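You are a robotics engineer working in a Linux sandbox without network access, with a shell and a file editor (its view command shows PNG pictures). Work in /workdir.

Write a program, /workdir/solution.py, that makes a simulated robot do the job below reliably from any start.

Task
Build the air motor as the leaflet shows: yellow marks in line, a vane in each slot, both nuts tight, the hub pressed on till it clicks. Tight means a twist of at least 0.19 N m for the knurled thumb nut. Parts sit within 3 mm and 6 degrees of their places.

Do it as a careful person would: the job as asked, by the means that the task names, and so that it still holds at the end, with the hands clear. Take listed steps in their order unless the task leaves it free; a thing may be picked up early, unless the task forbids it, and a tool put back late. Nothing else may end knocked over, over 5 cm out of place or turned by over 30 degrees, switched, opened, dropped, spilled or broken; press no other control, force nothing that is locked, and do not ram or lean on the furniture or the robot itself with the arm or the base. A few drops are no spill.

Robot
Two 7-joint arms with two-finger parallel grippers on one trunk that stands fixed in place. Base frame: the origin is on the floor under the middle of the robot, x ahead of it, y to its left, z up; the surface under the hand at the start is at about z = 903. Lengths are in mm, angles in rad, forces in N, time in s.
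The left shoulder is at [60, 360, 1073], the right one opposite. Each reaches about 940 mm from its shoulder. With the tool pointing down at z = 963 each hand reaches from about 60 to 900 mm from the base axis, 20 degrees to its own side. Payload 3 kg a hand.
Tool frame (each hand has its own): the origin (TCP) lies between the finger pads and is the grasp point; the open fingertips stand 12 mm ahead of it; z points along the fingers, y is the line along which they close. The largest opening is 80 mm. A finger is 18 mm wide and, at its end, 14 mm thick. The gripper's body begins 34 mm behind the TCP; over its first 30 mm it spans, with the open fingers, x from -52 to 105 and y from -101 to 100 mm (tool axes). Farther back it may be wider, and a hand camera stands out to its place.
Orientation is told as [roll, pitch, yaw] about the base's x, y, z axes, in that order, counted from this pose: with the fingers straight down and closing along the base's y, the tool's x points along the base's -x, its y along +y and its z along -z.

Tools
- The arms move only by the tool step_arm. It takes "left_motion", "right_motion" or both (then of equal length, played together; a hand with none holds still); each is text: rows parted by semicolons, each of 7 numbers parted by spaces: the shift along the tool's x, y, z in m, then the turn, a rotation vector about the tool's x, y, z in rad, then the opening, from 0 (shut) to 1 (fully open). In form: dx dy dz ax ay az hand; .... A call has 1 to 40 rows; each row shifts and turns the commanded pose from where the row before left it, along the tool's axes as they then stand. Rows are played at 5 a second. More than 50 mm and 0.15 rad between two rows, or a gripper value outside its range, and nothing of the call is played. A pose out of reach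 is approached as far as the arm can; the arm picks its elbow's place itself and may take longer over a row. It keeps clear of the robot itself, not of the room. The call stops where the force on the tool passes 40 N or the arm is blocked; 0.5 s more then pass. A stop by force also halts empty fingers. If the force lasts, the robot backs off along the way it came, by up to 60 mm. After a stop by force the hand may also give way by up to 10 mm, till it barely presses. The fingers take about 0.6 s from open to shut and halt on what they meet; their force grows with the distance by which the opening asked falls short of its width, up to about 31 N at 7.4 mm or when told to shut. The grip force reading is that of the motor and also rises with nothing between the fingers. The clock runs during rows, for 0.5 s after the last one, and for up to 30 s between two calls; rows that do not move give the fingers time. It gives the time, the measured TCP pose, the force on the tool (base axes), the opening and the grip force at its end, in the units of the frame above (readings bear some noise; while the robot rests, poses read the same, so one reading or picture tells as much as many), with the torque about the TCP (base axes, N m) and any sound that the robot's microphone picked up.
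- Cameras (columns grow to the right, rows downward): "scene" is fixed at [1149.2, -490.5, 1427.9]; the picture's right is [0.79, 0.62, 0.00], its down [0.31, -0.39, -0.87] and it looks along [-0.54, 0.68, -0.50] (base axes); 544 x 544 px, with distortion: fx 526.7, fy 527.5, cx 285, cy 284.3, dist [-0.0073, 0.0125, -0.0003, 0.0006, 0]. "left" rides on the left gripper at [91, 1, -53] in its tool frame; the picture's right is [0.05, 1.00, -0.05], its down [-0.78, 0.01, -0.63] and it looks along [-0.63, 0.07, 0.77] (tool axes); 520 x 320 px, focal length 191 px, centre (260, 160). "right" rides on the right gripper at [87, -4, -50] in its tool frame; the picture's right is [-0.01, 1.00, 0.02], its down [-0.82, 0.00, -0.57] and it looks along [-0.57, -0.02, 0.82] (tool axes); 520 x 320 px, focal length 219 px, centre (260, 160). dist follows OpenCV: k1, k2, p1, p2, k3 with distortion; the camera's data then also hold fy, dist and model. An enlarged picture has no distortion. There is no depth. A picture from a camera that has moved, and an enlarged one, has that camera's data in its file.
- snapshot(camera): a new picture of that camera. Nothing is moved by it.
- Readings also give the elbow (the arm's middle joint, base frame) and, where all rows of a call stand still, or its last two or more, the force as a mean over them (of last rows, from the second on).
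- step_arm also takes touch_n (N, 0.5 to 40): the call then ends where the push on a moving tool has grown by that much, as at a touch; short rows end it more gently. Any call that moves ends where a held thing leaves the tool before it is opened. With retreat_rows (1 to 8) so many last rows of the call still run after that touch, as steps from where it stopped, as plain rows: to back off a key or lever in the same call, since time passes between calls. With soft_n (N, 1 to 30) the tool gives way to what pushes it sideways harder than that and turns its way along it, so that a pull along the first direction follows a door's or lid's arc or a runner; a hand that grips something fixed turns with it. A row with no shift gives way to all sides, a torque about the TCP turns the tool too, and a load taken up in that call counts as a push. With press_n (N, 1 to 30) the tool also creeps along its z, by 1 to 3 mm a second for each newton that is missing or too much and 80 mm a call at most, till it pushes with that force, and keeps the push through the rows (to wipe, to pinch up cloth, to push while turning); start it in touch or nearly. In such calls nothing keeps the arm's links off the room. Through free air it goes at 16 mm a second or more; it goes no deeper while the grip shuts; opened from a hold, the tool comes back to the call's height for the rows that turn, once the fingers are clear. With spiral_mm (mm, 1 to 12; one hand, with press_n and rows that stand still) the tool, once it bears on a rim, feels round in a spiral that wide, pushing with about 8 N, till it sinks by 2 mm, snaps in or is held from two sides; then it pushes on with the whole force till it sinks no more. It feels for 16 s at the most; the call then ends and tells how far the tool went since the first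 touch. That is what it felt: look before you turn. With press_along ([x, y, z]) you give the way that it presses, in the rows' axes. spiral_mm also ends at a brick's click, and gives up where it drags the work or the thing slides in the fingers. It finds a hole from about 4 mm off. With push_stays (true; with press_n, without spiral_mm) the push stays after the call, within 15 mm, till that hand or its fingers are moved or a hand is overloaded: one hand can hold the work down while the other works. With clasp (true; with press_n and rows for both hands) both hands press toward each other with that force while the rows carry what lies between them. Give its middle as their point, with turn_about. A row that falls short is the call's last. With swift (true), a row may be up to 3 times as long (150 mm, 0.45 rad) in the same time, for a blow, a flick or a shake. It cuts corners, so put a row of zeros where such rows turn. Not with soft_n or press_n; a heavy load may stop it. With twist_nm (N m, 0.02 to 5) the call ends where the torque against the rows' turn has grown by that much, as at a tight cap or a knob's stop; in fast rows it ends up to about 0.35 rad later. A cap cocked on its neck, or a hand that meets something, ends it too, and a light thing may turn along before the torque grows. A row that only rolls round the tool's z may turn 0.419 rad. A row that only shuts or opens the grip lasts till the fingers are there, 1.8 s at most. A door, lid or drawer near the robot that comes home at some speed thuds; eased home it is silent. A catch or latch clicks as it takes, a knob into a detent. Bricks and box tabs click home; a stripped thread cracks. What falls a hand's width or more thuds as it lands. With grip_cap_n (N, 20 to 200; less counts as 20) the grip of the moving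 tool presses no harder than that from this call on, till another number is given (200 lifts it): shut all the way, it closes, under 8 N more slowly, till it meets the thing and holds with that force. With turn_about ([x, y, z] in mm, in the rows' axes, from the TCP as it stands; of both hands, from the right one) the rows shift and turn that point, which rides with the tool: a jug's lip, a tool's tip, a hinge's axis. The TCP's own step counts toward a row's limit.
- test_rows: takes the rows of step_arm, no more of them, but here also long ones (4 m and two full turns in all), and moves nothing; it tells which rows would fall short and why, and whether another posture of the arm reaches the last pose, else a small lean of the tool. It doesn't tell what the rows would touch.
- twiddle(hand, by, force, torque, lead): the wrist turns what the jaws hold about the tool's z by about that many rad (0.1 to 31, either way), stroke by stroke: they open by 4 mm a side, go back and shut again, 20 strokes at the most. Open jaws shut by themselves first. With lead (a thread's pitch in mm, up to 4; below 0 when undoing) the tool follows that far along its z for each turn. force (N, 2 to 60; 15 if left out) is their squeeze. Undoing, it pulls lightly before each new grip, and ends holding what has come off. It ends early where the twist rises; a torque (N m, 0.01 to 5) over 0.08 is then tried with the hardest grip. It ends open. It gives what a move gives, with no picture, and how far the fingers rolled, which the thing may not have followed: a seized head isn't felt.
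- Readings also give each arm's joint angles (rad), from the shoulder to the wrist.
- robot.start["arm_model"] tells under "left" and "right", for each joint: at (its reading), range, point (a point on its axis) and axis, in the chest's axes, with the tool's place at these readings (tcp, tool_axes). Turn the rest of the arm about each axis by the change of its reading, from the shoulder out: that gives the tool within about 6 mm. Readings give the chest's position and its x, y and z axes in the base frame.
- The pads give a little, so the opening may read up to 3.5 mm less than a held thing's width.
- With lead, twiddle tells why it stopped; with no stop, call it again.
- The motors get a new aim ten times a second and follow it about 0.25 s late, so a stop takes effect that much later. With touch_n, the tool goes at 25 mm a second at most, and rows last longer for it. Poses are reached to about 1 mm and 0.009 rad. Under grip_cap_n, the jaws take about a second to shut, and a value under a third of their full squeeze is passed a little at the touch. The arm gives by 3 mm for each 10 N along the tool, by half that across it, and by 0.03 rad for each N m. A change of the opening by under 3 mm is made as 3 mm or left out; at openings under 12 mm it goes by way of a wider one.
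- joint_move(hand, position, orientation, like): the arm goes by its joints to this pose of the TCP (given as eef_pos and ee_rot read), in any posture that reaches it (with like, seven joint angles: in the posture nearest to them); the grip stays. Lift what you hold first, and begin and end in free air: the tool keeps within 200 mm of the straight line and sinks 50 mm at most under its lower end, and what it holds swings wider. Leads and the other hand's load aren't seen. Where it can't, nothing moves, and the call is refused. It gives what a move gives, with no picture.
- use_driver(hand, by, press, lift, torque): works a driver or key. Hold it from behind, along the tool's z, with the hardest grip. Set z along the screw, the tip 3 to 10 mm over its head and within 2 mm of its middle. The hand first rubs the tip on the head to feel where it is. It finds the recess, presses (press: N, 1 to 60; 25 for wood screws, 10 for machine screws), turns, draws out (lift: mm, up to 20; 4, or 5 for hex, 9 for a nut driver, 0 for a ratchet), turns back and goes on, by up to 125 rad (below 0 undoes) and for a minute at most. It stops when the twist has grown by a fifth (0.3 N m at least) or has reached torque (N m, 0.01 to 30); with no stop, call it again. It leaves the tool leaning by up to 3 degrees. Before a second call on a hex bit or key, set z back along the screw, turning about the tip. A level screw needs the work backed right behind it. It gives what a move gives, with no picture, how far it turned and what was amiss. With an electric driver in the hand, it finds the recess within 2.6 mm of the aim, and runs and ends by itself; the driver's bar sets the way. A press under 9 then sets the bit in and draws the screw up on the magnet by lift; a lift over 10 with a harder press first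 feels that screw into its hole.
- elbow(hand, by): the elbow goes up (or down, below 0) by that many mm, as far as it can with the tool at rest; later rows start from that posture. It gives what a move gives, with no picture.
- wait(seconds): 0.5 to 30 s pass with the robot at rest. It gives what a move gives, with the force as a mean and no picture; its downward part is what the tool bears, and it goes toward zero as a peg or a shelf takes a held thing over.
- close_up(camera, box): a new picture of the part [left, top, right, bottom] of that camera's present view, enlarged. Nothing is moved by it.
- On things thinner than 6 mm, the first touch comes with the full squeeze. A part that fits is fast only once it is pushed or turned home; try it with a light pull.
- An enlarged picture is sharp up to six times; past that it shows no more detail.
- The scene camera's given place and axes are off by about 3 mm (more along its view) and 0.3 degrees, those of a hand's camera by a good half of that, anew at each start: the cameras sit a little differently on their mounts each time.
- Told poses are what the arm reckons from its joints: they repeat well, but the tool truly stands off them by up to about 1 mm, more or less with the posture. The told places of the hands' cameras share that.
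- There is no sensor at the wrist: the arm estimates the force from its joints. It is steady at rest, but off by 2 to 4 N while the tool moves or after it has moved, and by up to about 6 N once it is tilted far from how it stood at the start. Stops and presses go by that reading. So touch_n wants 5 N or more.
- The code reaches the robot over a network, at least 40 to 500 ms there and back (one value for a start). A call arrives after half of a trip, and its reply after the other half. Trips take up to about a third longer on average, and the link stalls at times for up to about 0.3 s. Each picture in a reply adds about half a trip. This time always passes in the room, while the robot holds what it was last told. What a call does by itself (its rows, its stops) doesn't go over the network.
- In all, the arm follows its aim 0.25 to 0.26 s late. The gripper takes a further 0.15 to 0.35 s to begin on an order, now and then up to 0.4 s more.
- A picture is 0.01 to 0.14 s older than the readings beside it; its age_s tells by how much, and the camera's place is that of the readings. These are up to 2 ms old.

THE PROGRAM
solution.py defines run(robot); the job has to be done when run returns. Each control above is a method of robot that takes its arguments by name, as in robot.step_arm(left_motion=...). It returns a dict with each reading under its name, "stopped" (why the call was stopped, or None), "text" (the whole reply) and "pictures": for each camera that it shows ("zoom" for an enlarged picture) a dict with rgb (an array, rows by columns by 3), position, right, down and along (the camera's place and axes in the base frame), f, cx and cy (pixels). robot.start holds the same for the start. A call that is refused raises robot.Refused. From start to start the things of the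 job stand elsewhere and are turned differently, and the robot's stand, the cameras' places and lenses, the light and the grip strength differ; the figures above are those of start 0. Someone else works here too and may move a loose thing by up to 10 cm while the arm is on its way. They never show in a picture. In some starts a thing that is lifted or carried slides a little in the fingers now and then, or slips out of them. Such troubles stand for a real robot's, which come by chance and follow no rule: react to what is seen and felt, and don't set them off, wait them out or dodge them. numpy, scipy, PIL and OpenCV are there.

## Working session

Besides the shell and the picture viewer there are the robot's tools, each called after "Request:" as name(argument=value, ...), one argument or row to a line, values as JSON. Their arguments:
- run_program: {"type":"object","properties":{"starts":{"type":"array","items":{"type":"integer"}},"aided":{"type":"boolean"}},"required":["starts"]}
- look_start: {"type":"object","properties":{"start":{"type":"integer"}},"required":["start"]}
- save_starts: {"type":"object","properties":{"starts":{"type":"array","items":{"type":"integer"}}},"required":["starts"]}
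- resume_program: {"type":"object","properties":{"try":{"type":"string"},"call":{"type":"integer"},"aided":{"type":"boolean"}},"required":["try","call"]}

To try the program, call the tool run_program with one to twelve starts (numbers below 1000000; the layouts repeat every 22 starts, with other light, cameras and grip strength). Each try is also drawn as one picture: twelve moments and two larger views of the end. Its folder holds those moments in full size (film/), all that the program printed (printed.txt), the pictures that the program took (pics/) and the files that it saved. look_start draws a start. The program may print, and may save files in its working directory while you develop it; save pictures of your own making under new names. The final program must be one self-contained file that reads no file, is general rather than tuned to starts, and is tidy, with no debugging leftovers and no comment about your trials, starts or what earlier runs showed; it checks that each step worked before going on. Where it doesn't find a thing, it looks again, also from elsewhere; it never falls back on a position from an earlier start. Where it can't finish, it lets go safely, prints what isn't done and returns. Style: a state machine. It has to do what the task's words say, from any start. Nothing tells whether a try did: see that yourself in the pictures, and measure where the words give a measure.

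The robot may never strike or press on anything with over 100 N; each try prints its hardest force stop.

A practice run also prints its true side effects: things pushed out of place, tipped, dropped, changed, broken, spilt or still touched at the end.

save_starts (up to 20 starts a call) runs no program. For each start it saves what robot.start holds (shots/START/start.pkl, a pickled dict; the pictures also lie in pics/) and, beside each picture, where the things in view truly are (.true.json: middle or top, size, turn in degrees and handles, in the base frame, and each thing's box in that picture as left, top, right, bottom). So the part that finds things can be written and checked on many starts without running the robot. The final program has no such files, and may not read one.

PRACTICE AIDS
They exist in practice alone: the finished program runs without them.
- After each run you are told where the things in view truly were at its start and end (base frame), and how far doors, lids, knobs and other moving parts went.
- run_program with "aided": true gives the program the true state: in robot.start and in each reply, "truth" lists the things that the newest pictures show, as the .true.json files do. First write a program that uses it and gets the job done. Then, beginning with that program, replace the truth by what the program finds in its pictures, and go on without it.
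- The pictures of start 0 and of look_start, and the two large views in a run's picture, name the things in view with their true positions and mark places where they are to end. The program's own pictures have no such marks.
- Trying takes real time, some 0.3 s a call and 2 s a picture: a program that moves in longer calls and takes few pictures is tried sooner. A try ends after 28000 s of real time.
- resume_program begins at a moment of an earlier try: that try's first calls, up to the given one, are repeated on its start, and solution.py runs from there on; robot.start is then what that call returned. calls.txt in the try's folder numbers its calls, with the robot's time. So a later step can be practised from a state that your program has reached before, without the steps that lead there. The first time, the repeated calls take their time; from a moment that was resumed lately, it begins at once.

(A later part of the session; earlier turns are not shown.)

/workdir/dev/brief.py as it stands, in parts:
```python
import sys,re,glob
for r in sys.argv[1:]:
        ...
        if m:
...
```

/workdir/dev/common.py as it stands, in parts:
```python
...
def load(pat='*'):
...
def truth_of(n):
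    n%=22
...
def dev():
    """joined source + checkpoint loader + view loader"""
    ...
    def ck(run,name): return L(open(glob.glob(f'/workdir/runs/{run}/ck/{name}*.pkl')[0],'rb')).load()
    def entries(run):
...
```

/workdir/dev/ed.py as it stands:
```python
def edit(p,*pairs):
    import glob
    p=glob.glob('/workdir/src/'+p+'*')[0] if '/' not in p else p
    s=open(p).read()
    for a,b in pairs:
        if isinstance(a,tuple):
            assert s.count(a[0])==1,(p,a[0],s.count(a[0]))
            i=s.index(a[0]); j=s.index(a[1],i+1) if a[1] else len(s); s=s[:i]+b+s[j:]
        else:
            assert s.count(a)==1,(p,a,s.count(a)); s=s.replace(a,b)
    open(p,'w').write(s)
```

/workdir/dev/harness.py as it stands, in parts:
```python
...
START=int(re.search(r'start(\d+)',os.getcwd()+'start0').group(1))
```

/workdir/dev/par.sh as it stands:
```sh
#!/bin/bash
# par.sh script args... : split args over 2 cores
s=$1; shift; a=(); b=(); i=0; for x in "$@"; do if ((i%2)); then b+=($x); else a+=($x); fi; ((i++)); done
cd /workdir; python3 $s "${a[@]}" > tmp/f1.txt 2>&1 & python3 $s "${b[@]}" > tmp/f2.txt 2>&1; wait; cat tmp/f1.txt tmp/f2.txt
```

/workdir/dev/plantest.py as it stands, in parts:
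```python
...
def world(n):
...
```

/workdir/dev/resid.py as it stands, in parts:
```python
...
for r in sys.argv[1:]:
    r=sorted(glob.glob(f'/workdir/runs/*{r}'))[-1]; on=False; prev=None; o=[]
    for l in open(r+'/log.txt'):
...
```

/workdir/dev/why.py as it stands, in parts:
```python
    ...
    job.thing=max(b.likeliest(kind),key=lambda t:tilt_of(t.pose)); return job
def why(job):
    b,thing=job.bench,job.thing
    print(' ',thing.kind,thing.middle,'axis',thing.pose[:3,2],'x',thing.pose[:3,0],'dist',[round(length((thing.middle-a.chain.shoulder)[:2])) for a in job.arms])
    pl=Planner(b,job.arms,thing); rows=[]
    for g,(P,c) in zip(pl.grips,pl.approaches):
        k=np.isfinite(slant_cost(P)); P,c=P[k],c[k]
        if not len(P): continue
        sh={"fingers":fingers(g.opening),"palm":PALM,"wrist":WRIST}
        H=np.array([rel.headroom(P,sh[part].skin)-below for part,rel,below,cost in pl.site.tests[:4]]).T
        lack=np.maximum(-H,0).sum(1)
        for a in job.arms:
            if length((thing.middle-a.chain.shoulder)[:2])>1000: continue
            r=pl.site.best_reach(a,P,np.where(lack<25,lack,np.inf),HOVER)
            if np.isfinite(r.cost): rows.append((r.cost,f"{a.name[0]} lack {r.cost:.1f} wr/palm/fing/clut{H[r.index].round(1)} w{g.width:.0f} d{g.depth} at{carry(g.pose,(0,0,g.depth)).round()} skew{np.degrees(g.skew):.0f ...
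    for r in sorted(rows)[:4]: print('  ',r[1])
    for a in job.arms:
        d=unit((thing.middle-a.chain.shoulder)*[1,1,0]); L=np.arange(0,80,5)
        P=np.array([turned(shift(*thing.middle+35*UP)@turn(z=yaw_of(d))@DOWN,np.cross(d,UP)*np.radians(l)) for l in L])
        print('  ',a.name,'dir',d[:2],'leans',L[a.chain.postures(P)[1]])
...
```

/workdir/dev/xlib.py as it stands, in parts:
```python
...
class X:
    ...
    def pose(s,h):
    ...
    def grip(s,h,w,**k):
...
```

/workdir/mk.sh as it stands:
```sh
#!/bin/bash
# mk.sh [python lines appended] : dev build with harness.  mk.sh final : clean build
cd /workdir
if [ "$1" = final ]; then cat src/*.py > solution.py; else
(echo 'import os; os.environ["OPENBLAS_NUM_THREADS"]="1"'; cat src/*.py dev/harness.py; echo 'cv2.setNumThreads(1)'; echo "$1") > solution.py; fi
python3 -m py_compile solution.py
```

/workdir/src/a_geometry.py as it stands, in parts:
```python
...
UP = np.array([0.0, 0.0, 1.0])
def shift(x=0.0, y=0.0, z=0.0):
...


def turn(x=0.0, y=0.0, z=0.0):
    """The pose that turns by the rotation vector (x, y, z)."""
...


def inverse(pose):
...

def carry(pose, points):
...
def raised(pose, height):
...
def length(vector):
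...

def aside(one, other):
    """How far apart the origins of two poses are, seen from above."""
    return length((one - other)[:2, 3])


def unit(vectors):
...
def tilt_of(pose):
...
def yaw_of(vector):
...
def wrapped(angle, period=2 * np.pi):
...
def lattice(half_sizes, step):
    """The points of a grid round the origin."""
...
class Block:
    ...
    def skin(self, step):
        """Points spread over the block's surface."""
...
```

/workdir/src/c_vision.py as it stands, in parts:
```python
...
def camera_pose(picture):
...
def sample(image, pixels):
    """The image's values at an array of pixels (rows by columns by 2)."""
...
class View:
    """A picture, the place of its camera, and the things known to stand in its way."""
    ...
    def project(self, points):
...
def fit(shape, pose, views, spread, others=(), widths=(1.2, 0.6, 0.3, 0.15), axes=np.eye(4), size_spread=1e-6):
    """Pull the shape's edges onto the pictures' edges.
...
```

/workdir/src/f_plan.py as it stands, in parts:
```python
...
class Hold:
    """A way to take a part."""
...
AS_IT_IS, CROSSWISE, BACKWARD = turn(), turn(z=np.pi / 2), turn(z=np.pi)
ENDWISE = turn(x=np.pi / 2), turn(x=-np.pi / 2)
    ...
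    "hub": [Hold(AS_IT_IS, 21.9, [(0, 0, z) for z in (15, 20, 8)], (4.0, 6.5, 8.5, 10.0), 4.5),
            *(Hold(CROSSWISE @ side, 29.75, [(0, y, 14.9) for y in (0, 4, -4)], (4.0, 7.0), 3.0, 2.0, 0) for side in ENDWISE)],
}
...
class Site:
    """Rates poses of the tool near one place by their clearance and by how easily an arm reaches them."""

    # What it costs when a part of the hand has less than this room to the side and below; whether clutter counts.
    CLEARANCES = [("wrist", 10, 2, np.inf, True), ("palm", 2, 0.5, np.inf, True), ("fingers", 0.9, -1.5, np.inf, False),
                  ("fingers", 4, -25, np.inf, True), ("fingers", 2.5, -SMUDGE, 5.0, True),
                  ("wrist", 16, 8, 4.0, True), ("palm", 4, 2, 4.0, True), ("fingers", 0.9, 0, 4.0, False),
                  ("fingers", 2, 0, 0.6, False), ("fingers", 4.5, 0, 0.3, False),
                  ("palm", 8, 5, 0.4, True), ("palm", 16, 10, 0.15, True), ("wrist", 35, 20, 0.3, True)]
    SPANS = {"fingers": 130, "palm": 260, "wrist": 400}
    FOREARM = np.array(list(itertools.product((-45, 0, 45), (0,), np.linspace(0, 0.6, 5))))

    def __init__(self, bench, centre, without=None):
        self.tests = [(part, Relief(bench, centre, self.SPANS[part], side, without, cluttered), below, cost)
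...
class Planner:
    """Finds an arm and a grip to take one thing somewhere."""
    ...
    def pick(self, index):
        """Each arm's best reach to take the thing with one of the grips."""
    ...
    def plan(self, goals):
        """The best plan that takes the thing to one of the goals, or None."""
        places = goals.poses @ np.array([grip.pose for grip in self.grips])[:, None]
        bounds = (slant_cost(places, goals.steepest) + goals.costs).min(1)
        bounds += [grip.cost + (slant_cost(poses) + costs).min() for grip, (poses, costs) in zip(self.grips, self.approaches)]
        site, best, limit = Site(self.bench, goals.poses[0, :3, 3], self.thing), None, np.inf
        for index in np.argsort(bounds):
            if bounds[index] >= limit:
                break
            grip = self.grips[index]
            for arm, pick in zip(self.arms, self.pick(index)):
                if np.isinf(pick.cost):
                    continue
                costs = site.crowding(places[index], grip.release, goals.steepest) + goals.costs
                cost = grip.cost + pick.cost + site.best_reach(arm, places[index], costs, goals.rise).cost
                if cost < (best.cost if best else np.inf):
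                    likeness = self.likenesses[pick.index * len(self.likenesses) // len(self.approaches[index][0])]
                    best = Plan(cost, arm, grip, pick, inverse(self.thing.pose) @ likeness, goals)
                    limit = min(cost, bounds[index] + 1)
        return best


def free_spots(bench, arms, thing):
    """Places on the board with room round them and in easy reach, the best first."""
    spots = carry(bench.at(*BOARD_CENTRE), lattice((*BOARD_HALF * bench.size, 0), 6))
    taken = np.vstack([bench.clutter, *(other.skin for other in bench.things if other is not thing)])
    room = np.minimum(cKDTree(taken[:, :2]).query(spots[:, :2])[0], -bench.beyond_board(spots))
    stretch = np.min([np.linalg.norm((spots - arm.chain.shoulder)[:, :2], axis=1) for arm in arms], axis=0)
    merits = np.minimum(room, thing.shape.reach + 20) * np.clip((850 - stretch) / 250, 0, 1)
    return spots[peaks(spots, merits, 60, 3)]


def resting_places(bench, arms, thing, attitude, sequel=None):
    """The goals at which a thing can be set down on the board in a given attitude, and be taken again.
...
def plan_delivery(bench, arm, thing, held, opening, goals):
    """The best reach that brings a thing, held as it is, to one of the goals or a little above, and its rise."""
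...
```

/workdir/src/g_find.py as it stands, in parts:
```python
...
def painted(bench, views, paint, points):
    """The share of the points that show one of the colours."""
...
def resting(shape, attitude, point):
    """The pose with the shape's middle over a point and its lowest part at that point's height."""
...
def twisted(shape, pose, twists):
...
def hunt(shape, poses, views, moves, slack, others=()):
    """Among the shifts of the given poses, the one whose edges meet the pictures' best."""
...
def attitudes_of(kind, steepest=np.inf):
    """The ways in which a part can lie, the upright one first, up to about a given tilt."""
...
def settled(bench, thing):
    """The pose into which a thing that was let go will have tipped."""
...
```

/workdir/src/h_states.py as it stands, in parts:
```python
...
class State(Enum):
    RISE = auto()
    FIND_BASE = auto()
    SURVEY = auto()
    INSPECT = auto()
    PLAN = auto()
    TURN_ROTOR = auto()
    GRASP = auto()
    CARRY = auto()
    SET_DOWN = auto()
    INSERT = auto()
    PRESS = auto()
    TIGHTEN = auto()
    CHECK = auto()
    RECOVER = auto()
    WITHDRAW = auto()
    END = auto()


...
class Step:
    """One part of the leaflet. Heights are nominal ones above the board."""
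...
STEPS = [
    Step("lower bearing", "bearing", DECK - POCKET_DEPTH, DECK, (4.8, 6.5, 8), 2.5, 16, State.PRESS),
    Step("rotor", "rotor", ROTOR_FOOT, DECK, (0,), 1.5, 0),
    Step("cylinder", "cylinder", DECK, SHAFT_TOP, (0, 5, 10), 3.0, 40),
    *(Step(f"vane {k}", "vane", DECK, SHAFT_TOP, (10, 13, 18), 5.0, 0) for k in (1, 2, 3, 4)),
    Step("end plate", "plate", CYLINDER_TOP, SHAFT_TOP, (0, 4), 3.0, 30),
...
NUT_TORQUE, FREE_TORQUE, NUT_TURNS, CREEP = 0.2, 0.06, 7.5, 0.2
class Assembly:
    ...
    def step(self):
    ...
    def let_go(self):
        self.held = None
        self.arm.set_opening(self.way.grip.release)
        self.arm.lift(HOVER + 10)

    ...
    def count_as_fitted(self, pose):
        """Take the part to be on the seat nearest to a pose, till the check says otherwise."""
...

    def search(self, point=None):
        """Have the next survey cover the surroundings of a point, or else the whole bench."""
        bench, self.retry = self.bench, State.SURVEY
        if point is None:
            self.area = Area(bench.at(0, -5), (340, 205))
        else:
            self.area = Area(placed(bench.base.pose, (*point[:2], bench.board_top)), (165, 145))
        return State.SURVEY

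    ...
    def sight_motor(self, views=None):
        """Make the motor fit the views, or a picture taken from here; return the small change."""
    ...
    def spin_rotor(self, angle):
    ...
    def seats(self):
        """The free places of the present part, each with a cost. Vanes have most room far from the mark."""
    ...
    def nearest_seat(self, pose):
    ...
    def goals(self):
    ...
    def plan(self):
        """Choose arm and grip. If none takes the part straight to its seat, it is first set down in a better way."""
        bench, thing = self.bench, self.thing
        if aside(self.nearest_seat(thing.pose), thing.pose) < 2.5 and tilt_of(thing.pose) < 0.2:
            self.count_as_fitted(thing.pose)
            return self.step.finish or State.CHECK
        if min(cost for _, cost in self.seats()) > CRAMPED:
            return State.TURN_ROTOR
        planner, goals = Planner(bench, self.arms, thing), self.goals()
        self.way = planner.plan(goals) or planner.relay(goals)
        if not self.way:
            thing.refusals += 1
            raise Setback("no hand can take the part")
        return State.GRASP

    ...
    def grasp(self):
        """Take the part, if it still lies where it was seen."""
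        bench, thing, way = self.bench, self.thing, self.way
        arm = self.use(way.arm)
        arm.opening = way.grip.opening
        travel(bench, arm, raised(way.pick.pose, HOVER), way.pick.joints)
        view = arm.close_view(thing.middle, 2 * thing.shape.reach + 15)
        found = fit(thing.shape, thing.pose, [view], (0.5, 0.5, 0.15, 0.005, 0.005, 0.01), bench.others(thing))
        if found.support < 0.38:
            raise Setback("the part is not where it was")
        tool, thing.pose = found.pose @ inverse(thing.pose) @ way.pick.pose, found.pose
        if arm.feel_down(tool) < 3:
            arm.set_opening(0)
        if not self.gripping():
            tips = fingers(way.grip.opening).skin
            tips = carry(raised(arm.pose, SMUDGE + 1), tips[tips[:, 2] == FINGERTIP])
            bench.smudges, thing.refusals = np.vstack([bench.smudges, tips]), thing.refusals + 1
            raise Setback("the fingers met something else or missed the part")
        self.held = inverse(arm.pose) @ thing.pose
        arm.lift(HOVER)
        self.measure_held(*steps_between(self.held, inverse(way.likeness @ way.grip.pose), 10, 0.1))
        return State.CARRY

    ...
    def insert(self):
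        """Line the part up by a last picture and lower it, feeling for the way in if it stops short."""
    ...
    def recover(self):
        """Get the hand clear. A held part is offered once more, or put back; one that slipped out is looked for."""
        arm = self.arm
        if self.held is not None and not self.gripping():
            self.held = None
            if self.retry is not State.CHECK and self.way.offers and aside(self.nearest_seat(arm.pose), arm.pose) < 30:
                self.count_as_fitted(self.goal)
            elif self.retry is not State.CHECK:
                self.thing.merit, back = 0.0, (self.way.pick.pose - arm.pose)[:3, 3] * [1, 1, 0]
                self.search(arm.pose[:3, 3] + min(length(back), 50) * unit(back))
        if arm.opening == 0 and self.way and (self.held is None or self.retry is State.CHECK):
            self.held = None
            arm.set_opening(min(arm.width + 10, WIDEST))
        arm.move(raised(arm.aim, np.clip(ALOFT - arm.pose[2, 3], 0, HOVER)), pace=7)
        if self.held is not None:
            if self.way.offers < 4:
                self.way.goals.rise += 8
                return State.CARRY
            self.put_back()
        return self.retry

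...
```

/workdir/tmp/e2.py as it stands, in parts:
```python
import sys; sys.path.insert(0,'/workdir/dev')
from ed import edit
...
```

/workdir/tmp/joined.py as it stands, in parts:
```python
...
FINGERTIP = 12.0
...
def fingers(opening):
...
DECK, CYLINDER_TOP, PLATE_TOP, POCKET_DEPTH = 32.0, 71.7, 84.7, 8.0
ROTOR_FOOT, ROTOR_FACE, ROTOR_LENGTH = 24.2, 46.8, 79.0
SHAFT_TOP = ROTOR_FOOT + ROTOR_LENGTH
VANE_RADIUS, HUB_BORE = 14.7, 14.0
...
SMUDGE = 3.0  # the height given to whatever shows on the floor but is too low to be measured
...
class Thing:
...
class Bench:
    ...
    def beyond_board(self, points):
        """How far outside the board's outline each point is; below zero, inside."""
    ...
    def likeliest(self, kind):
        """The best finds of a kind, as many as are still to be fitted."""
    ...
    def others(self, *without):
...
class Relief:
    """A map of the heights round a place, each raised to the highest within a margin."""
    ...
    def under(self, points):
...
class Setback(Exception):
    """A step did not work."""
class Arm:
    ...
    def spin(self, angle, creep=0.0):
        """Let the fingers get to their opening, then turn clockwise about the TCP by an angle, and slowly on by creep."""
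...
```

```bash
cd /workdir && sed -i 's/def aside(/def level_gap(/' src/a_geometry.py && sed -i 's/\baside(/level_gap(/g' src/h_states.py && cat > tmp/e3.py <<'E'
import sys; sys.path.insert(0,'/workdir/dev')
from ed import edit
edit('f_',
('''                    limit = min(cost, bounds[index] + 1)
        return best
''','''                    limit = min(cost, bounds[index] + 1)
        return best

    def relay(self, goals):
        """The best plan that sets the thing down so that it is easier to take to one of the goals, or None."""
        bench, arms, thing = self.bench, self.arms, self.thing
        sequel = Planner(bench, arms, Thing(thing.kind, thing.shape, raised(goals.poses[0], 10))).plan(goals)
        for attitude in attitudes_of(thing.kind, tilt_of(thing.pose)):
            plans = [self.plan(places) for places in resting_places(bench, arms, thing, attitude, sequel)]
            if any(plans):
                return min(filter(None, plans), key=lambda plan: plan.cost)
        return None
'''))
edit('h_',
(('''            self.held = None
            if self.retry is not State.CHECK and''','''        if arm.opening == 0 and self.way'''),'''            last_held, self.held = arm.pose @ self.held, None
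            if self.retry is not State.CHECK:
                self.count_as_dropped(last_held)
'''),
('''    def search(self, point=None):''','''    def count_as_dropped(self, pose):
        """Have the part looked for under a pose, and first of all in its seat if that is there."""
        if level_gap(self.nearest_seat(pose), pose) < 30:
            self.count_as_fitted(pose)
        else:
            self.thing.merit, back = 0.0, (self.way.pick.pose - pose)[:3, 3] * [1, 1, 0]
            self.search(pose[:3, 3] + min(length(back), 50) * unit(back))

    def search(self, point=None):'''))
E
python3 tmp/e3.py; cat > dev/droptest.py <<'E'
from plantest import *
def attempt(job,th,rng,most=5):
    b=job.bench; o=[]; job.thing=th
    for k in range(most+1):
        try:
            st=job.plan()
            if st is State.TURN_ROTOR:
                e=min(job.seats(),key=lambda e:e[1]); job.spin_rotor(wrapped(yaw_of(b.base.pose[:3,1])-yaw_of(e[0][:3,0]))); continue
            if st is not State.GRASP: return o+['SEAT']
        except Setback: return o+['NONE']
        p=job.way; o.append(f"t{np.degrees(tilt_of(th.pose)):.0f}:{p.arm.name[0]}{p.cost:.0f}"+f"(w{p.grip.width:.0f}s{np.degrees(p.grip.skew):.0f})"*int(p.grip.cost>=2))
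        held=shift(*rng.normal(0,[.6,.2,.6]))@turn(*rng.normal(0,.012,3))@inverse(p.grip.pose)
        re,_=plan_delivery(b,p.arm,th,held,p.grip.release,p.goals)
        if np.isinf(re.cost): return o+['BAD']
        if p.goals.on_motor: return o
        th.pose=p.goals.poses[re.index]; th.pose=settled(b,th)
    return o+['LOOP']
def advance(job):
    b=job.bench; th=b.likeliest(job.step.kind)[0]; th.pose=min(job.seats(),key=lambda s:s[1])[0]; b.leads.remove(th); b.built.append(th); job.todo.pop(0)
def dropped(seed):
    rng=np.random.default_rng(seed); job=world(seed%22); b=job.bench
    kinds=os.environ.get('KINDS')
    while True:
        k=rng.integers(12)
        if not kinds or STEPS[k].kind in kinds: break
    for _ in range(k): advance(job)
    th=b.likeliest(job.step.kind)[0]; a=th.middle; c=b.base.pose[:3,3]
    while True:
        p=a+(c-a)*rng.uniform(0,1)+rng.normal(0,30,3)
        A=attitudes_of(th.kind); A=turn(z=rng.uniform(0,6.28))@A[rng.integers(len(A))]
        P=resting(th.shape,A,p*[1,1,0]); rel=Relief(b,p,130,0.9,th); sk=carry(P,th.shape.skin)
        h=rel.under(sk)[:,2]; low=sk[:,2]<1.5; z=np.median(h[low])
        if (h-sk[:,2]).max()<z+0.5 and np.mean(h[low]>z-1)>0.8 and b.beyond_board(p)<40: break
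    th.pose=raised(P,z); return job,th,rng
if __name__=='__main__':
    for seed in map(int,sys.argv[1:]):
        job,th,rng=dropped(seed); t=time.time(); at=carry(inverse(job.bench.base.pose),th.middle).round().astype(int)
        o=attempt(job,th,rng)
        if o[-1].isupper() or len(o)>3 or os.environ.get('ALL'): print(seed,f'L{seed%22}',job.step.name,at,'>'.join(o),f'{time.time()-t:.0f}s',flush=True)
E
timeout 570 dev/par.sh dev/droptest.py $(seq 100 219) | sort -n
```

```text
102 L14 vane 3 [65 12 21] NONE 4s
105 L17 vane 1 [-2 59  6] NONE 4s
110 L0 end plate [123 -64  26] NONE 2s
112 L2 cylinder [-117   37   49] NONE 7s
115 L5 end plate [120  31  27] NONE 2s
119 L9 vane 3 [-17 -20  78] t90:l29(w4s45)>BAD 2s
121 L11 vane 1 [-31 -83   6] NONE 4s
140 L8 end plate [138 -21  28] NONE 2s
141 L9 vane 2 [ 26 -65   6] NONE 3s
142 L10 lower bearing [-145  -69   13] t90:l15>BAD 1s
144 L12 vane 1 [-57 -70   6] NONE 4s
158 L4 vane 3 [ 31 -71   2] NONE 4s
163 L9 vane 3 [ 10 -65   2] NONE 3s
165 L11 end plate [123   6  28] NONE 2s
174 L20 vane 2 [  2 -45  17] NONE 3s
184 L8 vane 2 [  8 -47  35] t0:r31(w4s45)>BAD 4s
186 L10 lower bearing [-78   8  29] t90:l24(w27s45)>BAD 1s
193 L17 end plate [152 -56  27] NONE 3s
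199 L1 vane 3 [ 16 -74   2] NONE 5s
213 L15 cylinder [-105   62   50] NONE 4s
218 L20 end plate [184 -30  27] NONE 2s
```

```bash
cd /workdir && cat > tmp/e4.py <<'E'
import sys; sys.path.insert(0,'/workdir/dev')
from ed import edit
edit('f_',
(('    "vane": [Hold(AS_IT_IS, 3.9','    "plate": ['),'''    "vane": [Hold(AS_IT_IS, 3.9, [(3.5, 0, 35), (-3.5, 0, 35)], (7.0, 9.0), 1.0, skews=(0, 15)),
             Hold(CROSSWISE, 12.3, [(0, y, 32) for y in (0, 4, -4)], (7.0, 10.5), 2.0, 2.0, skews=(0,)),
             Hold(AS_IT_IS, 3.9, [(0, 0, 19.3)], (8.0,), 1.0, 3.0),
             Hold(CROSSWISE, 12.3, [(0, y, 19.3) for y in (0, 2, -2)], (10.5,), 2.0, 3.0),
             Hold(ENDWISE[0], 38.6, [(0, y, 19.3) for y in (0, 2, -2)], (8.0, 10.5), 2.0, 3.0, skews=(0, 15, 30))],
'''))
E
python3 tmp/e4.py; KINDS=vane timeout 570 dev/par.sh dev/droptest.py $(seq 100 159) | sort -n
```

```text
105 L17 vane 1 [-2 59  6] NONE 5s
143 L11 vane 2 [-15   0  90] SEAT 0s
155 L1 vane 1 [-11 -35  21] NONE 5s
156 L2 vane 3 [ 1 13 86] SEAT 0s
157 L3 vane 1 [-68 -11  21] NONE 4s
158 L4 vane 3 [ 31 -71   2] NONE 5s
```

```bash
cd /workdir && cat > dev/cktest.py <<'E'
from common import *
G=dev(); globals().update(G); cv2.setNumThreads(1)
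src=open('/workdir/dev/droptest.py').read(); exec(src[src.index('def attempt'):src.index('def advance')])
src=open('/workdir/dev/why.py').read(); exec(src[src.index('def why(job'):src.index("if __name__")])
for a in sys.argv[1:]:
    r,c=a.split(':'); job=ck('*'+r,c); t=time.time()
    if os.environ.get('WHY'): why(job)
    print(a,job.step.name,'>'.join(attempt(job,job.thing,np.random.default_rng(0))),f'{time.time()-t:.0f}s')
E
python3 dev/brief.py 2225 2227 | cut -c1-400; ls runs/028_start2227/ck | sort -n | sed -n 15,24p | tr '\n' ' '; WHY=1 python3 dev/cktest.py 2225:113_plan 2227:11?_plan | cut -c1-200
```

```text
### 028_start2225
lower bearing@0: SURVEY15 i.98 PRESS78 C(.83,1.00,-0.1) 
rotor@88: i.81 C(.68,1.00,0.3) 
cylinder@109: i.80 [113 no hand can take part] i.78 [118 no hand can take part] i.79 [123 no hand can take part] i.83 [128 no hand can take part] i.80 [133 no hand can take part] i.78 [138 no hand can take part] i.81 [143 no hand can take part] i.79 [148 no hand can take part] i.80 [153 no hand can take part] WITHDR153
### 028_start2227
lower bearing@0: SURVEY15 i.96 PRESS77 C(.92,1.00,-0.4) 
rotor@87: i.34 SURVEY91 i.77 C(.84,1.00,-0.0) 
cylinder@131: i.68 SET_DO143 i.80 SET_DO158 i.79 SET_DO173 i.85 SET_DO188 i.83 SET_DO203 i.83 SET_DO218 i.80 SET_DO233 i.85 SET_DO248 i.85 WITHDR263
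113_plan.pkl 119_carry.pkl 122_insert.pkl 127_check.pkl 131_inspect.pkl 135_grasp.pkl 135_plan.pkl 141_carry.pkl 143_set_down.pkl 146_inspect.pkl   cylinder [811.94 350.34 927.05] axis [0. 0. 1.] x [-0.97 -0.24  0.  ] dist [752, 1035]
   l lack 0.1 wr/palm/fing/clut[69.8 43.7 19.4 42.9] w30 d2.0 at[34.  2. 30.] skew0 roll0 z[-0.12  0.48 -0.87] x[-0.2   0.84  0.5 ]
   l lack 0.1 wr/palm/fing/clut[72.1 49.1 23.8 47.3] w31 d1.0 at[34.  2. 37.] skew0 roll4 z[-0.05  0.5  -0.86] x[-0.2   0.84  0.5 ]
   l lack 0.1 wr/palm/fing/clut[41.2 40.1 24.  47.5] w31 d1.0 at[34.  2. 37.] skew0 roll4 z[-0.08  0.61 -0.79] x[-0.19  0.77  0.61]
   l lack 0.1 wr/palm/fing/clut[19.3 30.  22.7 46.2] w31 d1.0 at[34.  2. 37.] skew0 roll8 z[-0.03  0.71 -0.7 ] x[-0.17  0.69  0.71]
   left dir [ 1.   -0.01] leans [ 0  5 10 15 20 25 30 35 40 45 50 55]
   right dir [0.73 0.69] leans []
2225:113_plan cylinder t0:l9(w30s0)>t0:l1 4s
  rotor [ 661.92 -426.36  928.58] axis [-0.96  0.27 -0.01] x [-0.25 -0.9  -0.36] dist [990, 606]
   r lack 0.0 wr/palm/fing/clut[71.7  9.3  2.5 23.8] w11 d3.0 at[ 0.  0. 60.] skew45 roll12 z[-0.38 -0.08 -0.92] x[-0.74 -0.57  0.35]
   r lack 0.0 wr/palm/fing/clut[71.6  9.3  2.5 23.4] w11 d3.0 at[ 0.  0. 65.] skew45 roll12 z[-0.38 -0.08 -0.92] x[-0.74 -0.57  0.35]
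   r lack 0.0 wr/palm/fing/clut[71.9  6.8  0.7 21.8] w11 d3.0 at[ 0.  0. 60.] skew45 roll8 z[-0.31  0.05 -0.95] x[-0.8  -0.55  0.24]
   r lack 0.0 wr/palm/fing/clut[74.   6.2  0.1 21. ] w11 d3.0 at[ 0.  0. 60.] skew45 roll16 z[-0.22  0.15 -0.96] x[-0.83 -0.54  0.11]
   left dir [ 0.61 -0.79] leans []
   right dir [ 0.99 -0.11] leans [ 0  5 10 15 20 25 30 35 40 45]
2227:11?_plan rotor t90:r4 19s
```

```bash
cd /workdir && (SIZE=1.0 timeout 560 dev/par.sh dev/plantest.py $(seq 0 21) | sort -n)
```

```text
0 rot:l7.0/13(w40s0)>l0.1/1 cyl:l4.3/24 van:r2.8/22 van:l2.1/11 hub:l3.6/19>r0.1/0 21s
1 cyl:r3.1/8(w32s0)>r0.5/0 hub:l6.6/17>r0.1/0 19s
2 rot:r11.4/21(w40s15)>r0.1/1 cyl:l7.8/12 van:r2.7/22 hub:r4.5/30>r0.1/0 22s
3 cyl:l4.4/16(w32s0)>l0.5/0 van:l2.6/16>BAD pla:r5.7/24(w56s15)>l0.2/0 [nut lean2 stroke3.0] hub:l10.4/32(w22s15)>l0.1/0 20s
4 [press bea 4] cyl:l4.5/11>r1.3/15 van:r2.6/17 van:r1.7/16 van:r1.7/16 [press bea 8] [nut lean2 stroke3.0] nut:l3.2/36>r0.2/0 [nut lean2 stroke4.4] hub:r4.0/25>r0.3/7 [press hub 8] 24s
5 cyl:r7.0/34(w33s0)>r0.5/0 van:r3.2/23 van:r2.2/16 nut:r3.3/31 hub:r5.1/20>r0.1/0 15s
6 van:r1.9/12 nut:r5.7/8>r0.1/0 hub:r3.3/37>r0.1/0 17s
7 cyl:r4.6/22(w32s0)>r0.5/0 nut:r9.6/14(w23s15)>r0.1/0 hub:r3.3/36>r0.1/0 19s
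8 nut:l3.0/40>r0.1/0 hub:r3.6/46>r0.1/0 22s
9 cyl:l11.3/30(w56s15) van:l2.0/16 van:l2.1/17 hub:l3.8/22>l0.1/0 16s
10 hub:r4.0/15>r0.1/0 19s
11 cyl:l14.7/22(w56s0) van:l2.3/14 nut:l2.9/32>l0.1/0 hub:r4.8/45>l0.1/0 22s
12 cyl:r13.3/22(w56s15) van:r2.2/16 nut:r3.7/38 hub:r9.5/14>r0.7/18 24s
13 bea:l5.4/8 [press bea 4] cyl:l5.3/8(w32s0)>l1.5/15 van:l7.4/16 van:l6.8/16 van:l8.7/22 van:l7.1/15 pla:r5.1/8>l1.6/22 [press bea 8] [nut lean2 stroke3.0] [nut lean12 stroke1.1] hub:l5.3/19>l0.5/7 [press hub 8] 40s
14 cyl:l4.3/24 van:l1.6/15 nut:r4.5/39>l0.1/0 nut:l2.8/38 hub:r3.0/31>l0.1/0 22s
15 cyl:r2.2/22 van:r2.6/16 hub:r5.1/20>r0.1/0 18s
16 rot:l23.8/45(w40s15)>r0.7/18 cyl:r1.5/15 hub:r17.6/21(w22s15)>r3.3/37>r0.1/0 32s
17 cyl:r7.3/25(w56s15) nut:r2.5/9>r0.1/0 hub:r3.3/37>r0.1/0 23s
18 cyl:r2.7/8 hub:r3.9/25>r0.1/0 21s
19 van:l2.7/12 hub:NONE 25s
20 van:l2.4/16 van:l2.1/17 [nut lean2 stroke3.0] hub:r3.4/37>l0.1/0 19s
21 van:l2.0/16 nut:r2.5/15 hub:r6.8/14>l0.1/0 25s
```

```bash
cd /workdir && cat > tmp/e5.py <<'E'
import sys; sys.path.insert(0,'/workdir/dev')
from ed import edit
edit('f_',
('("fingers", 2.5, -SMUDGE, 5.0, True),','("fingers", 0.9, -SMUDGE, 5.0, True), ("fingers", 2.5, -SMUDGE, 1.5, True),'),
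('for y in (0, 4, -4)], (4.0, 7.0), 3.0, 2.0, 0)','for y in (0, 4, -4)], (4.0, 7.0, 10.0), 6.0, 2.0, 0)'),
(('    def relay(self, goals):','def free_spots'),'''    def plan_or_relay(self, goals, reluctance):
        """As plan; but where that is awkward or impossible, a plan that first sets the thing down in a better way."""
        bench, arms, thing, direct = self.bench, self.arms, self.thing, self.plan(goals)
        if direct and direct.cost < reluctance + 2:
            return direct
        sequel = Planner(bench, arms, Thing(thing.kind, thing.shape, raised(goals.poses[0], 10))).plan(goals)
        for attitude in attitudes_of(thing.kind, tilt_of(thing.pose)):
            relays = [self.plan(places) for places in resting_places(bench, arms, thing, attitude, sequel)]
            if any(relays):
                relay = min(filter(None, relays), key=lambda plan: plan.cost)
                rest = sequel.cost - sequel.pick.cost if sequel else np.inf
                return direct if direct and direct.cost < relay.cost + reluctance + rest else relay
        return direct


'''))
edit('h_',
('''        planner, goals = Planner(bench, self.arms, thing), self.goals()
        self.way = planner.plan(goals) or planner.relay(goals)
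''','''        self.way = Planner(bench, self.arms, thing).plan_or_relay(self.goals(), 3 + 5 * self.visits[State.SET_DOWN])
'''),
('''            tips = fingers(way.grip.opening).skin
            tips = carry(raised(arm.pose, SMUDGE + 1), tips[tips[:, 2] == FINGERTIP])
            bench.smudges, thing.refusals = np.vstack([bench.smudges, tips]), thing.refusals + 1
''','''            tips = [lattice((7, 7, 0), 1.1) + (0, side * (way.grip.opening / 2 + 7), FINGERTIP) for side in (-1, 1)]
            bench.smudges = np.vstack([bench.smudges, *carry(raised(arm.pose, SMUDGE + 1), tips)])
            thing.refusals += 1
'''))
E
python3 tmp/e5.py; python3 dev/cktest.py 2227:135_plan;  for s in 1 2 3 4; do SEED=$s SIZE=1.0 KINDS=hub python3 dev/plantest.py 19 & SEED=1$s SIZE=0.95 KINDS=hub python3 dev/plantest.py 19; wait; done; SIZE=1.0 KINDS=cylinder,vane dev/par.sh dev/plantest.py 2 3 9 11 12 13 17
```

```text
2227:135_plan cylinder t18:r8(w31s0)>t0:r0 3s
19 hub:l13.4/12(w21s15)>l0.1/0 8s
19 hub:l7.5/10>l3.3/37>l0.1/0 13s
19 hub:NONE 12s
19 hub:l10.5/12(w28s0)>l3.5/22>l0.1/0 16s
19 hub:NONE 9s
19 hub:l19.9/12(w28s45)>l0.7/18 11s
19 hub:NONE 7s
19 hub:l20.1/16(w22s15)>l0.1/0 7s
2 cyl:l3.7/25>r0.5/0 van:r2.7/22 10s
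9 cyl:l3.7/15(w32s0)>l0.5/0 van:l2.0/16 van:l2.1/17 9s
12 cyl:l1.6/8>r0.7/8 van:r2.2/16 12s
17 cyl:r1.9/23>r0.4/0 8s
3 cyl:l4.4/16(w32s0)>l0.5/0 van:l2.6/16 10s
11 cyl:l3.6/8(w32s0)>l0.5/0 van:l2.3/14 8s
13 cyl:l5.3/8(w32s0)>l1.5/15 van:l3.9/16 van:l3.3/16 van:l5.2/22 van:l3.6/15 13s
```

```bash
cd /workdir && cat > tmp/t19.py <<'E'
import sys; sys.path.insert(0,'/workdir/dev')
from common import *
G=load('*'); globals().update(G)
for n in (19,16,21,0,8,12):
    print(n,[{k:t[k] for k in('centre','size','yaw','tilt')} for t in truth_of(n)['things'] if t['kind']=='hub'])
    f=f'/workdir/tmp/stock{n}.pkl'
    if os.path.exists(f): print([ (np.degrees(yaw_of(p[:3,2])).round(),m) for k,p,m in pickle.load(open(f,'rb'))['leads'] if k=='hub'][:1])
S=pickle.load(open('/workdir/shots/19/start.pkl','rb')); ims=[]
for c in ('scene','left','right'):
    P=S['pictures'][c]; v=View(P,camera_pose(P))
    g=lattice((60,60,0),0.3).reshape(401,401,3)[::-1,::-1]+[820,91,925]
    ims.append(sample(P['rgb'],v.project(g))[...,::-1])
cv2.imwrite('/workdir/tmp/m.png',np.hstack(ims)); print(truth_of(19)['base'],np.degrees(truth_of(19)['yaw']))
E
python3 tmp/t19.py
```

```text
19 [{'centre': [820.0, 91.0, 925.0], 'size': [22.0, 22.0, 29.0], 'yaw': -155.0, 'tilt': 90}]
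16 [{'centre': [913.0, -161.0, 918.0], 'size': [21.0, 21.0, 29.0], 'yaw': -130.0, 'tilt': 90}]
[(np.float64(-118.0), np.float64(0.6031746031746031))]
21 [{'centre': [775.0, -192.0, 901.0], 'size': [21.0, 21.0, 29.0], 'yaw': -68.0, 'tilt': 90}]
[(np.float64(-158.0), np.float64(0.6668926988497228))]
0 [{'centre': [747.0, 181.0, 924.0], 'size': [20.0, 20.0, 28.0], 'yaw': 39.0, 'tilt': 90}]
[(np.float64(103.0), np.float64(0.6500744308806702))]
8 [{'centre': [537.0, -250.0, 919.0], 'size': [22.0, 22.0, 30.0], 'yaw': -63.0, 'tilt': 90}]
[(np.float64(-66.0), np.float64(0.6767080255165477))]
12 [{'centre': [825.0, -184.0, 922.0], 'size': [22.0, 22.0, 29.0], 'yaw': -61.0, 'tilt': 90}]
[(np.float64(111.0), np.float64(0.5322571217332882))]
[734.1  122.87 914.21] -79.01934998982645
```

View /workdir/tmp/m.png

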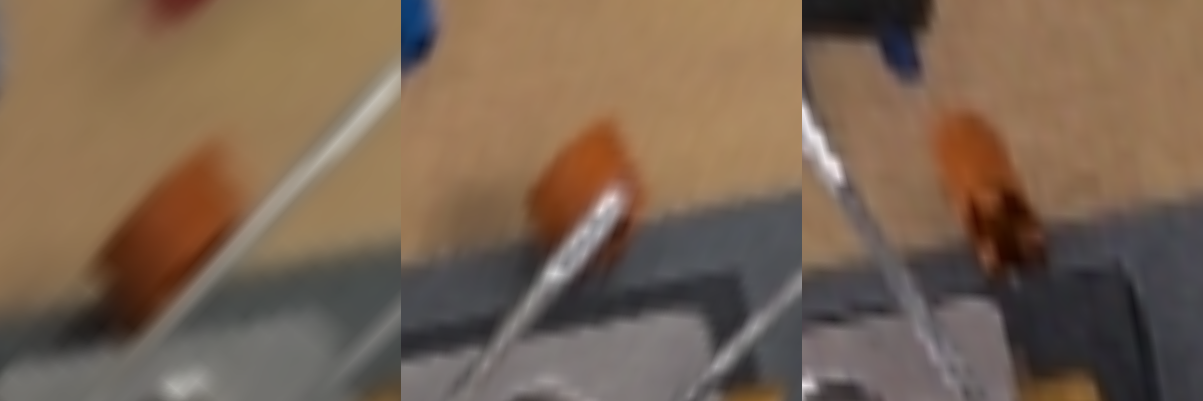

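```bash
cd /workdir && cat > dev/checktest.py <<'E'
from common import *
G=dev(); globals().update(G); cv2.setNumThreads(1)
def measure(job,views):
    bench,thing=job.bench,job.thing; shape=thing.shape
    job.sight_motor(views); seat,others=thing.pose,bench.others(thing)
    poses = twisted(shape, seat, lattice((0, 0, 1.05 * (thing.kind in ("rotor", "hub"))), 0.08))
    pose = hunt(shape, poses, views, lattice((2, 2, 9), 1) + 9 * UP, 1.0, others)
    found = fit(shape, pose, views, (0.7, 0.7, 1, 0.02, 0.02, 0.05), others)
    face = carry(found.pose, shape.skin[shape.skin[:, 2] > shape.height - 0.5] * [0.8, 0.8, 1])
    return f'{100*found.support:.0f}/{100*painted(bench,views,thing.kind,face):.0f}/{(found.pose-seat)[2,3]:.0f}'
for r in sys.argv[1:]:
    d=sorted(glob.glob(f'/workdir/runs/*{r}'))[-1].split('/')[-1]; E=entries(d); out=[]; seen=set()
    for m in re.finditer(r'== check \((.*)\) call (\d+)',open(f'/workdir/runs/{d}/log.txt').read()):
        if m[1] in seen: continue
        seen.add(m[1]); n=int(m[2]); job=ck(d,f'{n}_check')
        V=[mkview(e) for e in [e for e in E if e['n']<=n and e['state'] in('CHECK','FIND_BASE')][-2:]]
        out.append(m[1].replace(' ','')[:2]+m[1][-1]+':'+measure(job,V))
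    print(r,' '.join(out),flush=True)
E
dev/par.sh dev/checktest.py 2223 2230 2234 2237 2239 2243 2222 2228 2240 2225 2227
```

```text
2223 log:34/100/1 ror:8/92/10 cyr:38/0/1 va1:48/22/0 va2:28/22/-0 va3:48/72/1 va4:38/74/1 ene:31/33/0 upg:29/100/1 nu1:6/1/3 nu2:4/0/8
2234 log:27/100/-0 ror:10/100/11 cyr:34/0/-0 va1:16/2/2 va2:59/78/0 va3:59/84/-1 va4:57/80/-0 ene:33/32/-0 upg:32/100/1 nu1:8/5/1 nu2:10/0/9 hub:16/10/0
2239 log:35/100/-0 ror:10/82/9 cyr:26/0/-0 va1:41/0/-1 va2:22/32/7 va3:45/90/-1 va4:49/88/-1 ene:29/32/1 upg:28/100/-0 nu1:8/2/6
2222 log:37/100/-2 ror:11/96/11 cyr:27/0/-2 va1:69/0/-0 va2:20/18/10 va3:55/96/-0
2240 log:40/100/-1
2227 log:36/100/-0 ror:14/42/10
2230 log:35/100/1 ror:11/0/11 cyr:29/0/1 va1:74/0/-0 va2:21/27/0 va3:45/86/-0 va4:47/79/1 ene:24/48/17 upg:28/100/-1 nu1:9/6/6 nu2:6/1/3 hub:14/0/-1
2237 log:31/100/1 ror:10/50/11 cyr:29/0/0 va1:28/6/7 va2:44/68/1 va3:44/74/-0 va4:44/82/1 ene:33/31/0 upg:28/100/-0 nu1:6/0/1 nu2:6/22/7 hub:18/0/1
2243 log:36/100/-1 ror:7/94/14 cyr:37/0/-2 va1:69/0/-0 va2:49/88/0 va3:57/82/0 va4:51/94/0 ene:34/34/1 upg:34/100/1 nu1:5/1/4 nu2:4/6/4 hub:20/0/-2
2228 log:31/100/-0
2225 log:30/100/-0 ror:14/50/7
```

```bash
cd /workdir && cat > tmp/e6.py <<'E'
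import sys; sys.path.insert(0,'/workdir/dev')
from ed import edit
edit('h_',
(('    finish: State = None','CRAMPED ='),'''    support: float  # how well pictures have to bear it out in its seat
    finish: State = None


STEPS = [
    Step("lower bearing", "bearing", DECK - POCKET_DEPTH, DECK, (4.8, 6.5, 8), 2.5, 16, 0.55, State.PRESS),
    Step("rotor", "rotor", ROTOR_FOOT, DECK, (0,), 1.5, 0, 0.4),
    Step("cylinder", "cylinder", DECK, SHAFT_TOP, (0, 5, 10), 3.0, 40, 0.45),
    *(Step(f"vane {k}", "vane", DECK, SHAFT_TOP, (10, 13, 18), 5.0, 0, 0.2) for k in (1, 2, 3, 4)),
    Step("end plate", "plate", CYLINDER_TOP, SHAFT_TOP, (0, 4), 3.0, 30, 0.55),
    Step("upper bearing", "bearing", PLATE_TOP - POCKET_DEPTH, SHAFT_TOP, (4.8, 8), 18.0, 17, 0.55, State.PRESS),
    *(Step(f"nut {k}", "nut", PLATE_TOP, SHAFT_TOP, (0,), 10.5, 0, 0.22, State.TIGHTEN) for k in (1, 2)),
    Step("hub", "hub", SHAFT_TOP - HUB_BORE, SHAFT_TOP, (0,), 9.0, 0, 0.3, State.PRESS),
]
'''),
('< 0.3 or found.support < (0.25 if thing.kind == "vane" else 0.4)','< 0.35 or found.support < step.support'))
E
python3 tmp/e6.py; for s in 2230 2234 2223 2228; do d=runs/028_start$s; echo $s $(( $(stat -c %Y $d/log.txt) - $(stat -c %Y $d/ck/0_rise.pkl) )) $(cat $d/printed.txt | head -1); done; sed -n '/def recover/,/def withdraw/p' src/h_states.py; cat runs/028_start2230/printed.txt | cut -c1-600; free -m
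```

```text
2230 2876 todo 0 calls 480 cpu 224 MB 320
2234 3608 todo 0 calls 686 cpu 319 MB 417
2223 4576 todo 2 calls 948 cpu 373 MB 298
2228 1392 todo 12 calls 152 cpu 192 MB 258
    def recover(self):
        """Get the hand clear. A held part is offered once more, or put back; one that slipped out is looked for."""
        arm = self.arm
        if self.held is not None and not self.gripping():
            last_held, self.held = arm.pose @ self.held, None
            if self.retry is not State.CHECK:
                self.count_as_dropped(last_held)
        if arm.opening == 0 and self.way and (self.held is None or self.retry is State.CHECK):
            self.held = None
            arm.set_opening(min(arm.width + 10, WIDEST))
        arm.move(raised(arm.aim, np.clip(ALOFT - arm.pose[2, 3], 0, HOVER)), pace=7)
        if self.held is not None:
            if self.way.offers < 4:
                self.way.goals.rise += 8
                return State.CARRY
            self.put_back()
        return self.retry

    def withdraw(self):
todo 0 calls 480 cpu 224 MB 320
               total        used        free      shared  buff/cache   available
Mem:            3983         333        3034          13         856        3650
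Swap:              0           0           0
```

```bash
cd /workdir && cat > tmp/e7.py <<'E'
import sys; sys.path.insert(0,'/workdir/dev')
from ed import edit
edit('h_',
('''            arm.spin(run_down, CREEP)
''','''            arm.spin(run_down, CREEP)
            if arm.width < loose / 2:
                raise Setback("the nut is not between the fingers")
'''))
E
python3 tmp/e7.py
./mk.sh "MAXWALL=4300; MAXCALLS=800"; cp -r src tmp/src_ctx8b; (nohup bash -c 'for i in $(seq 1 300); do free -m | awk "/Mem/{print \$7}"; sleep 15; done' > tmp/mem.txt 2>&1 &)
```

```text
(no output)
```

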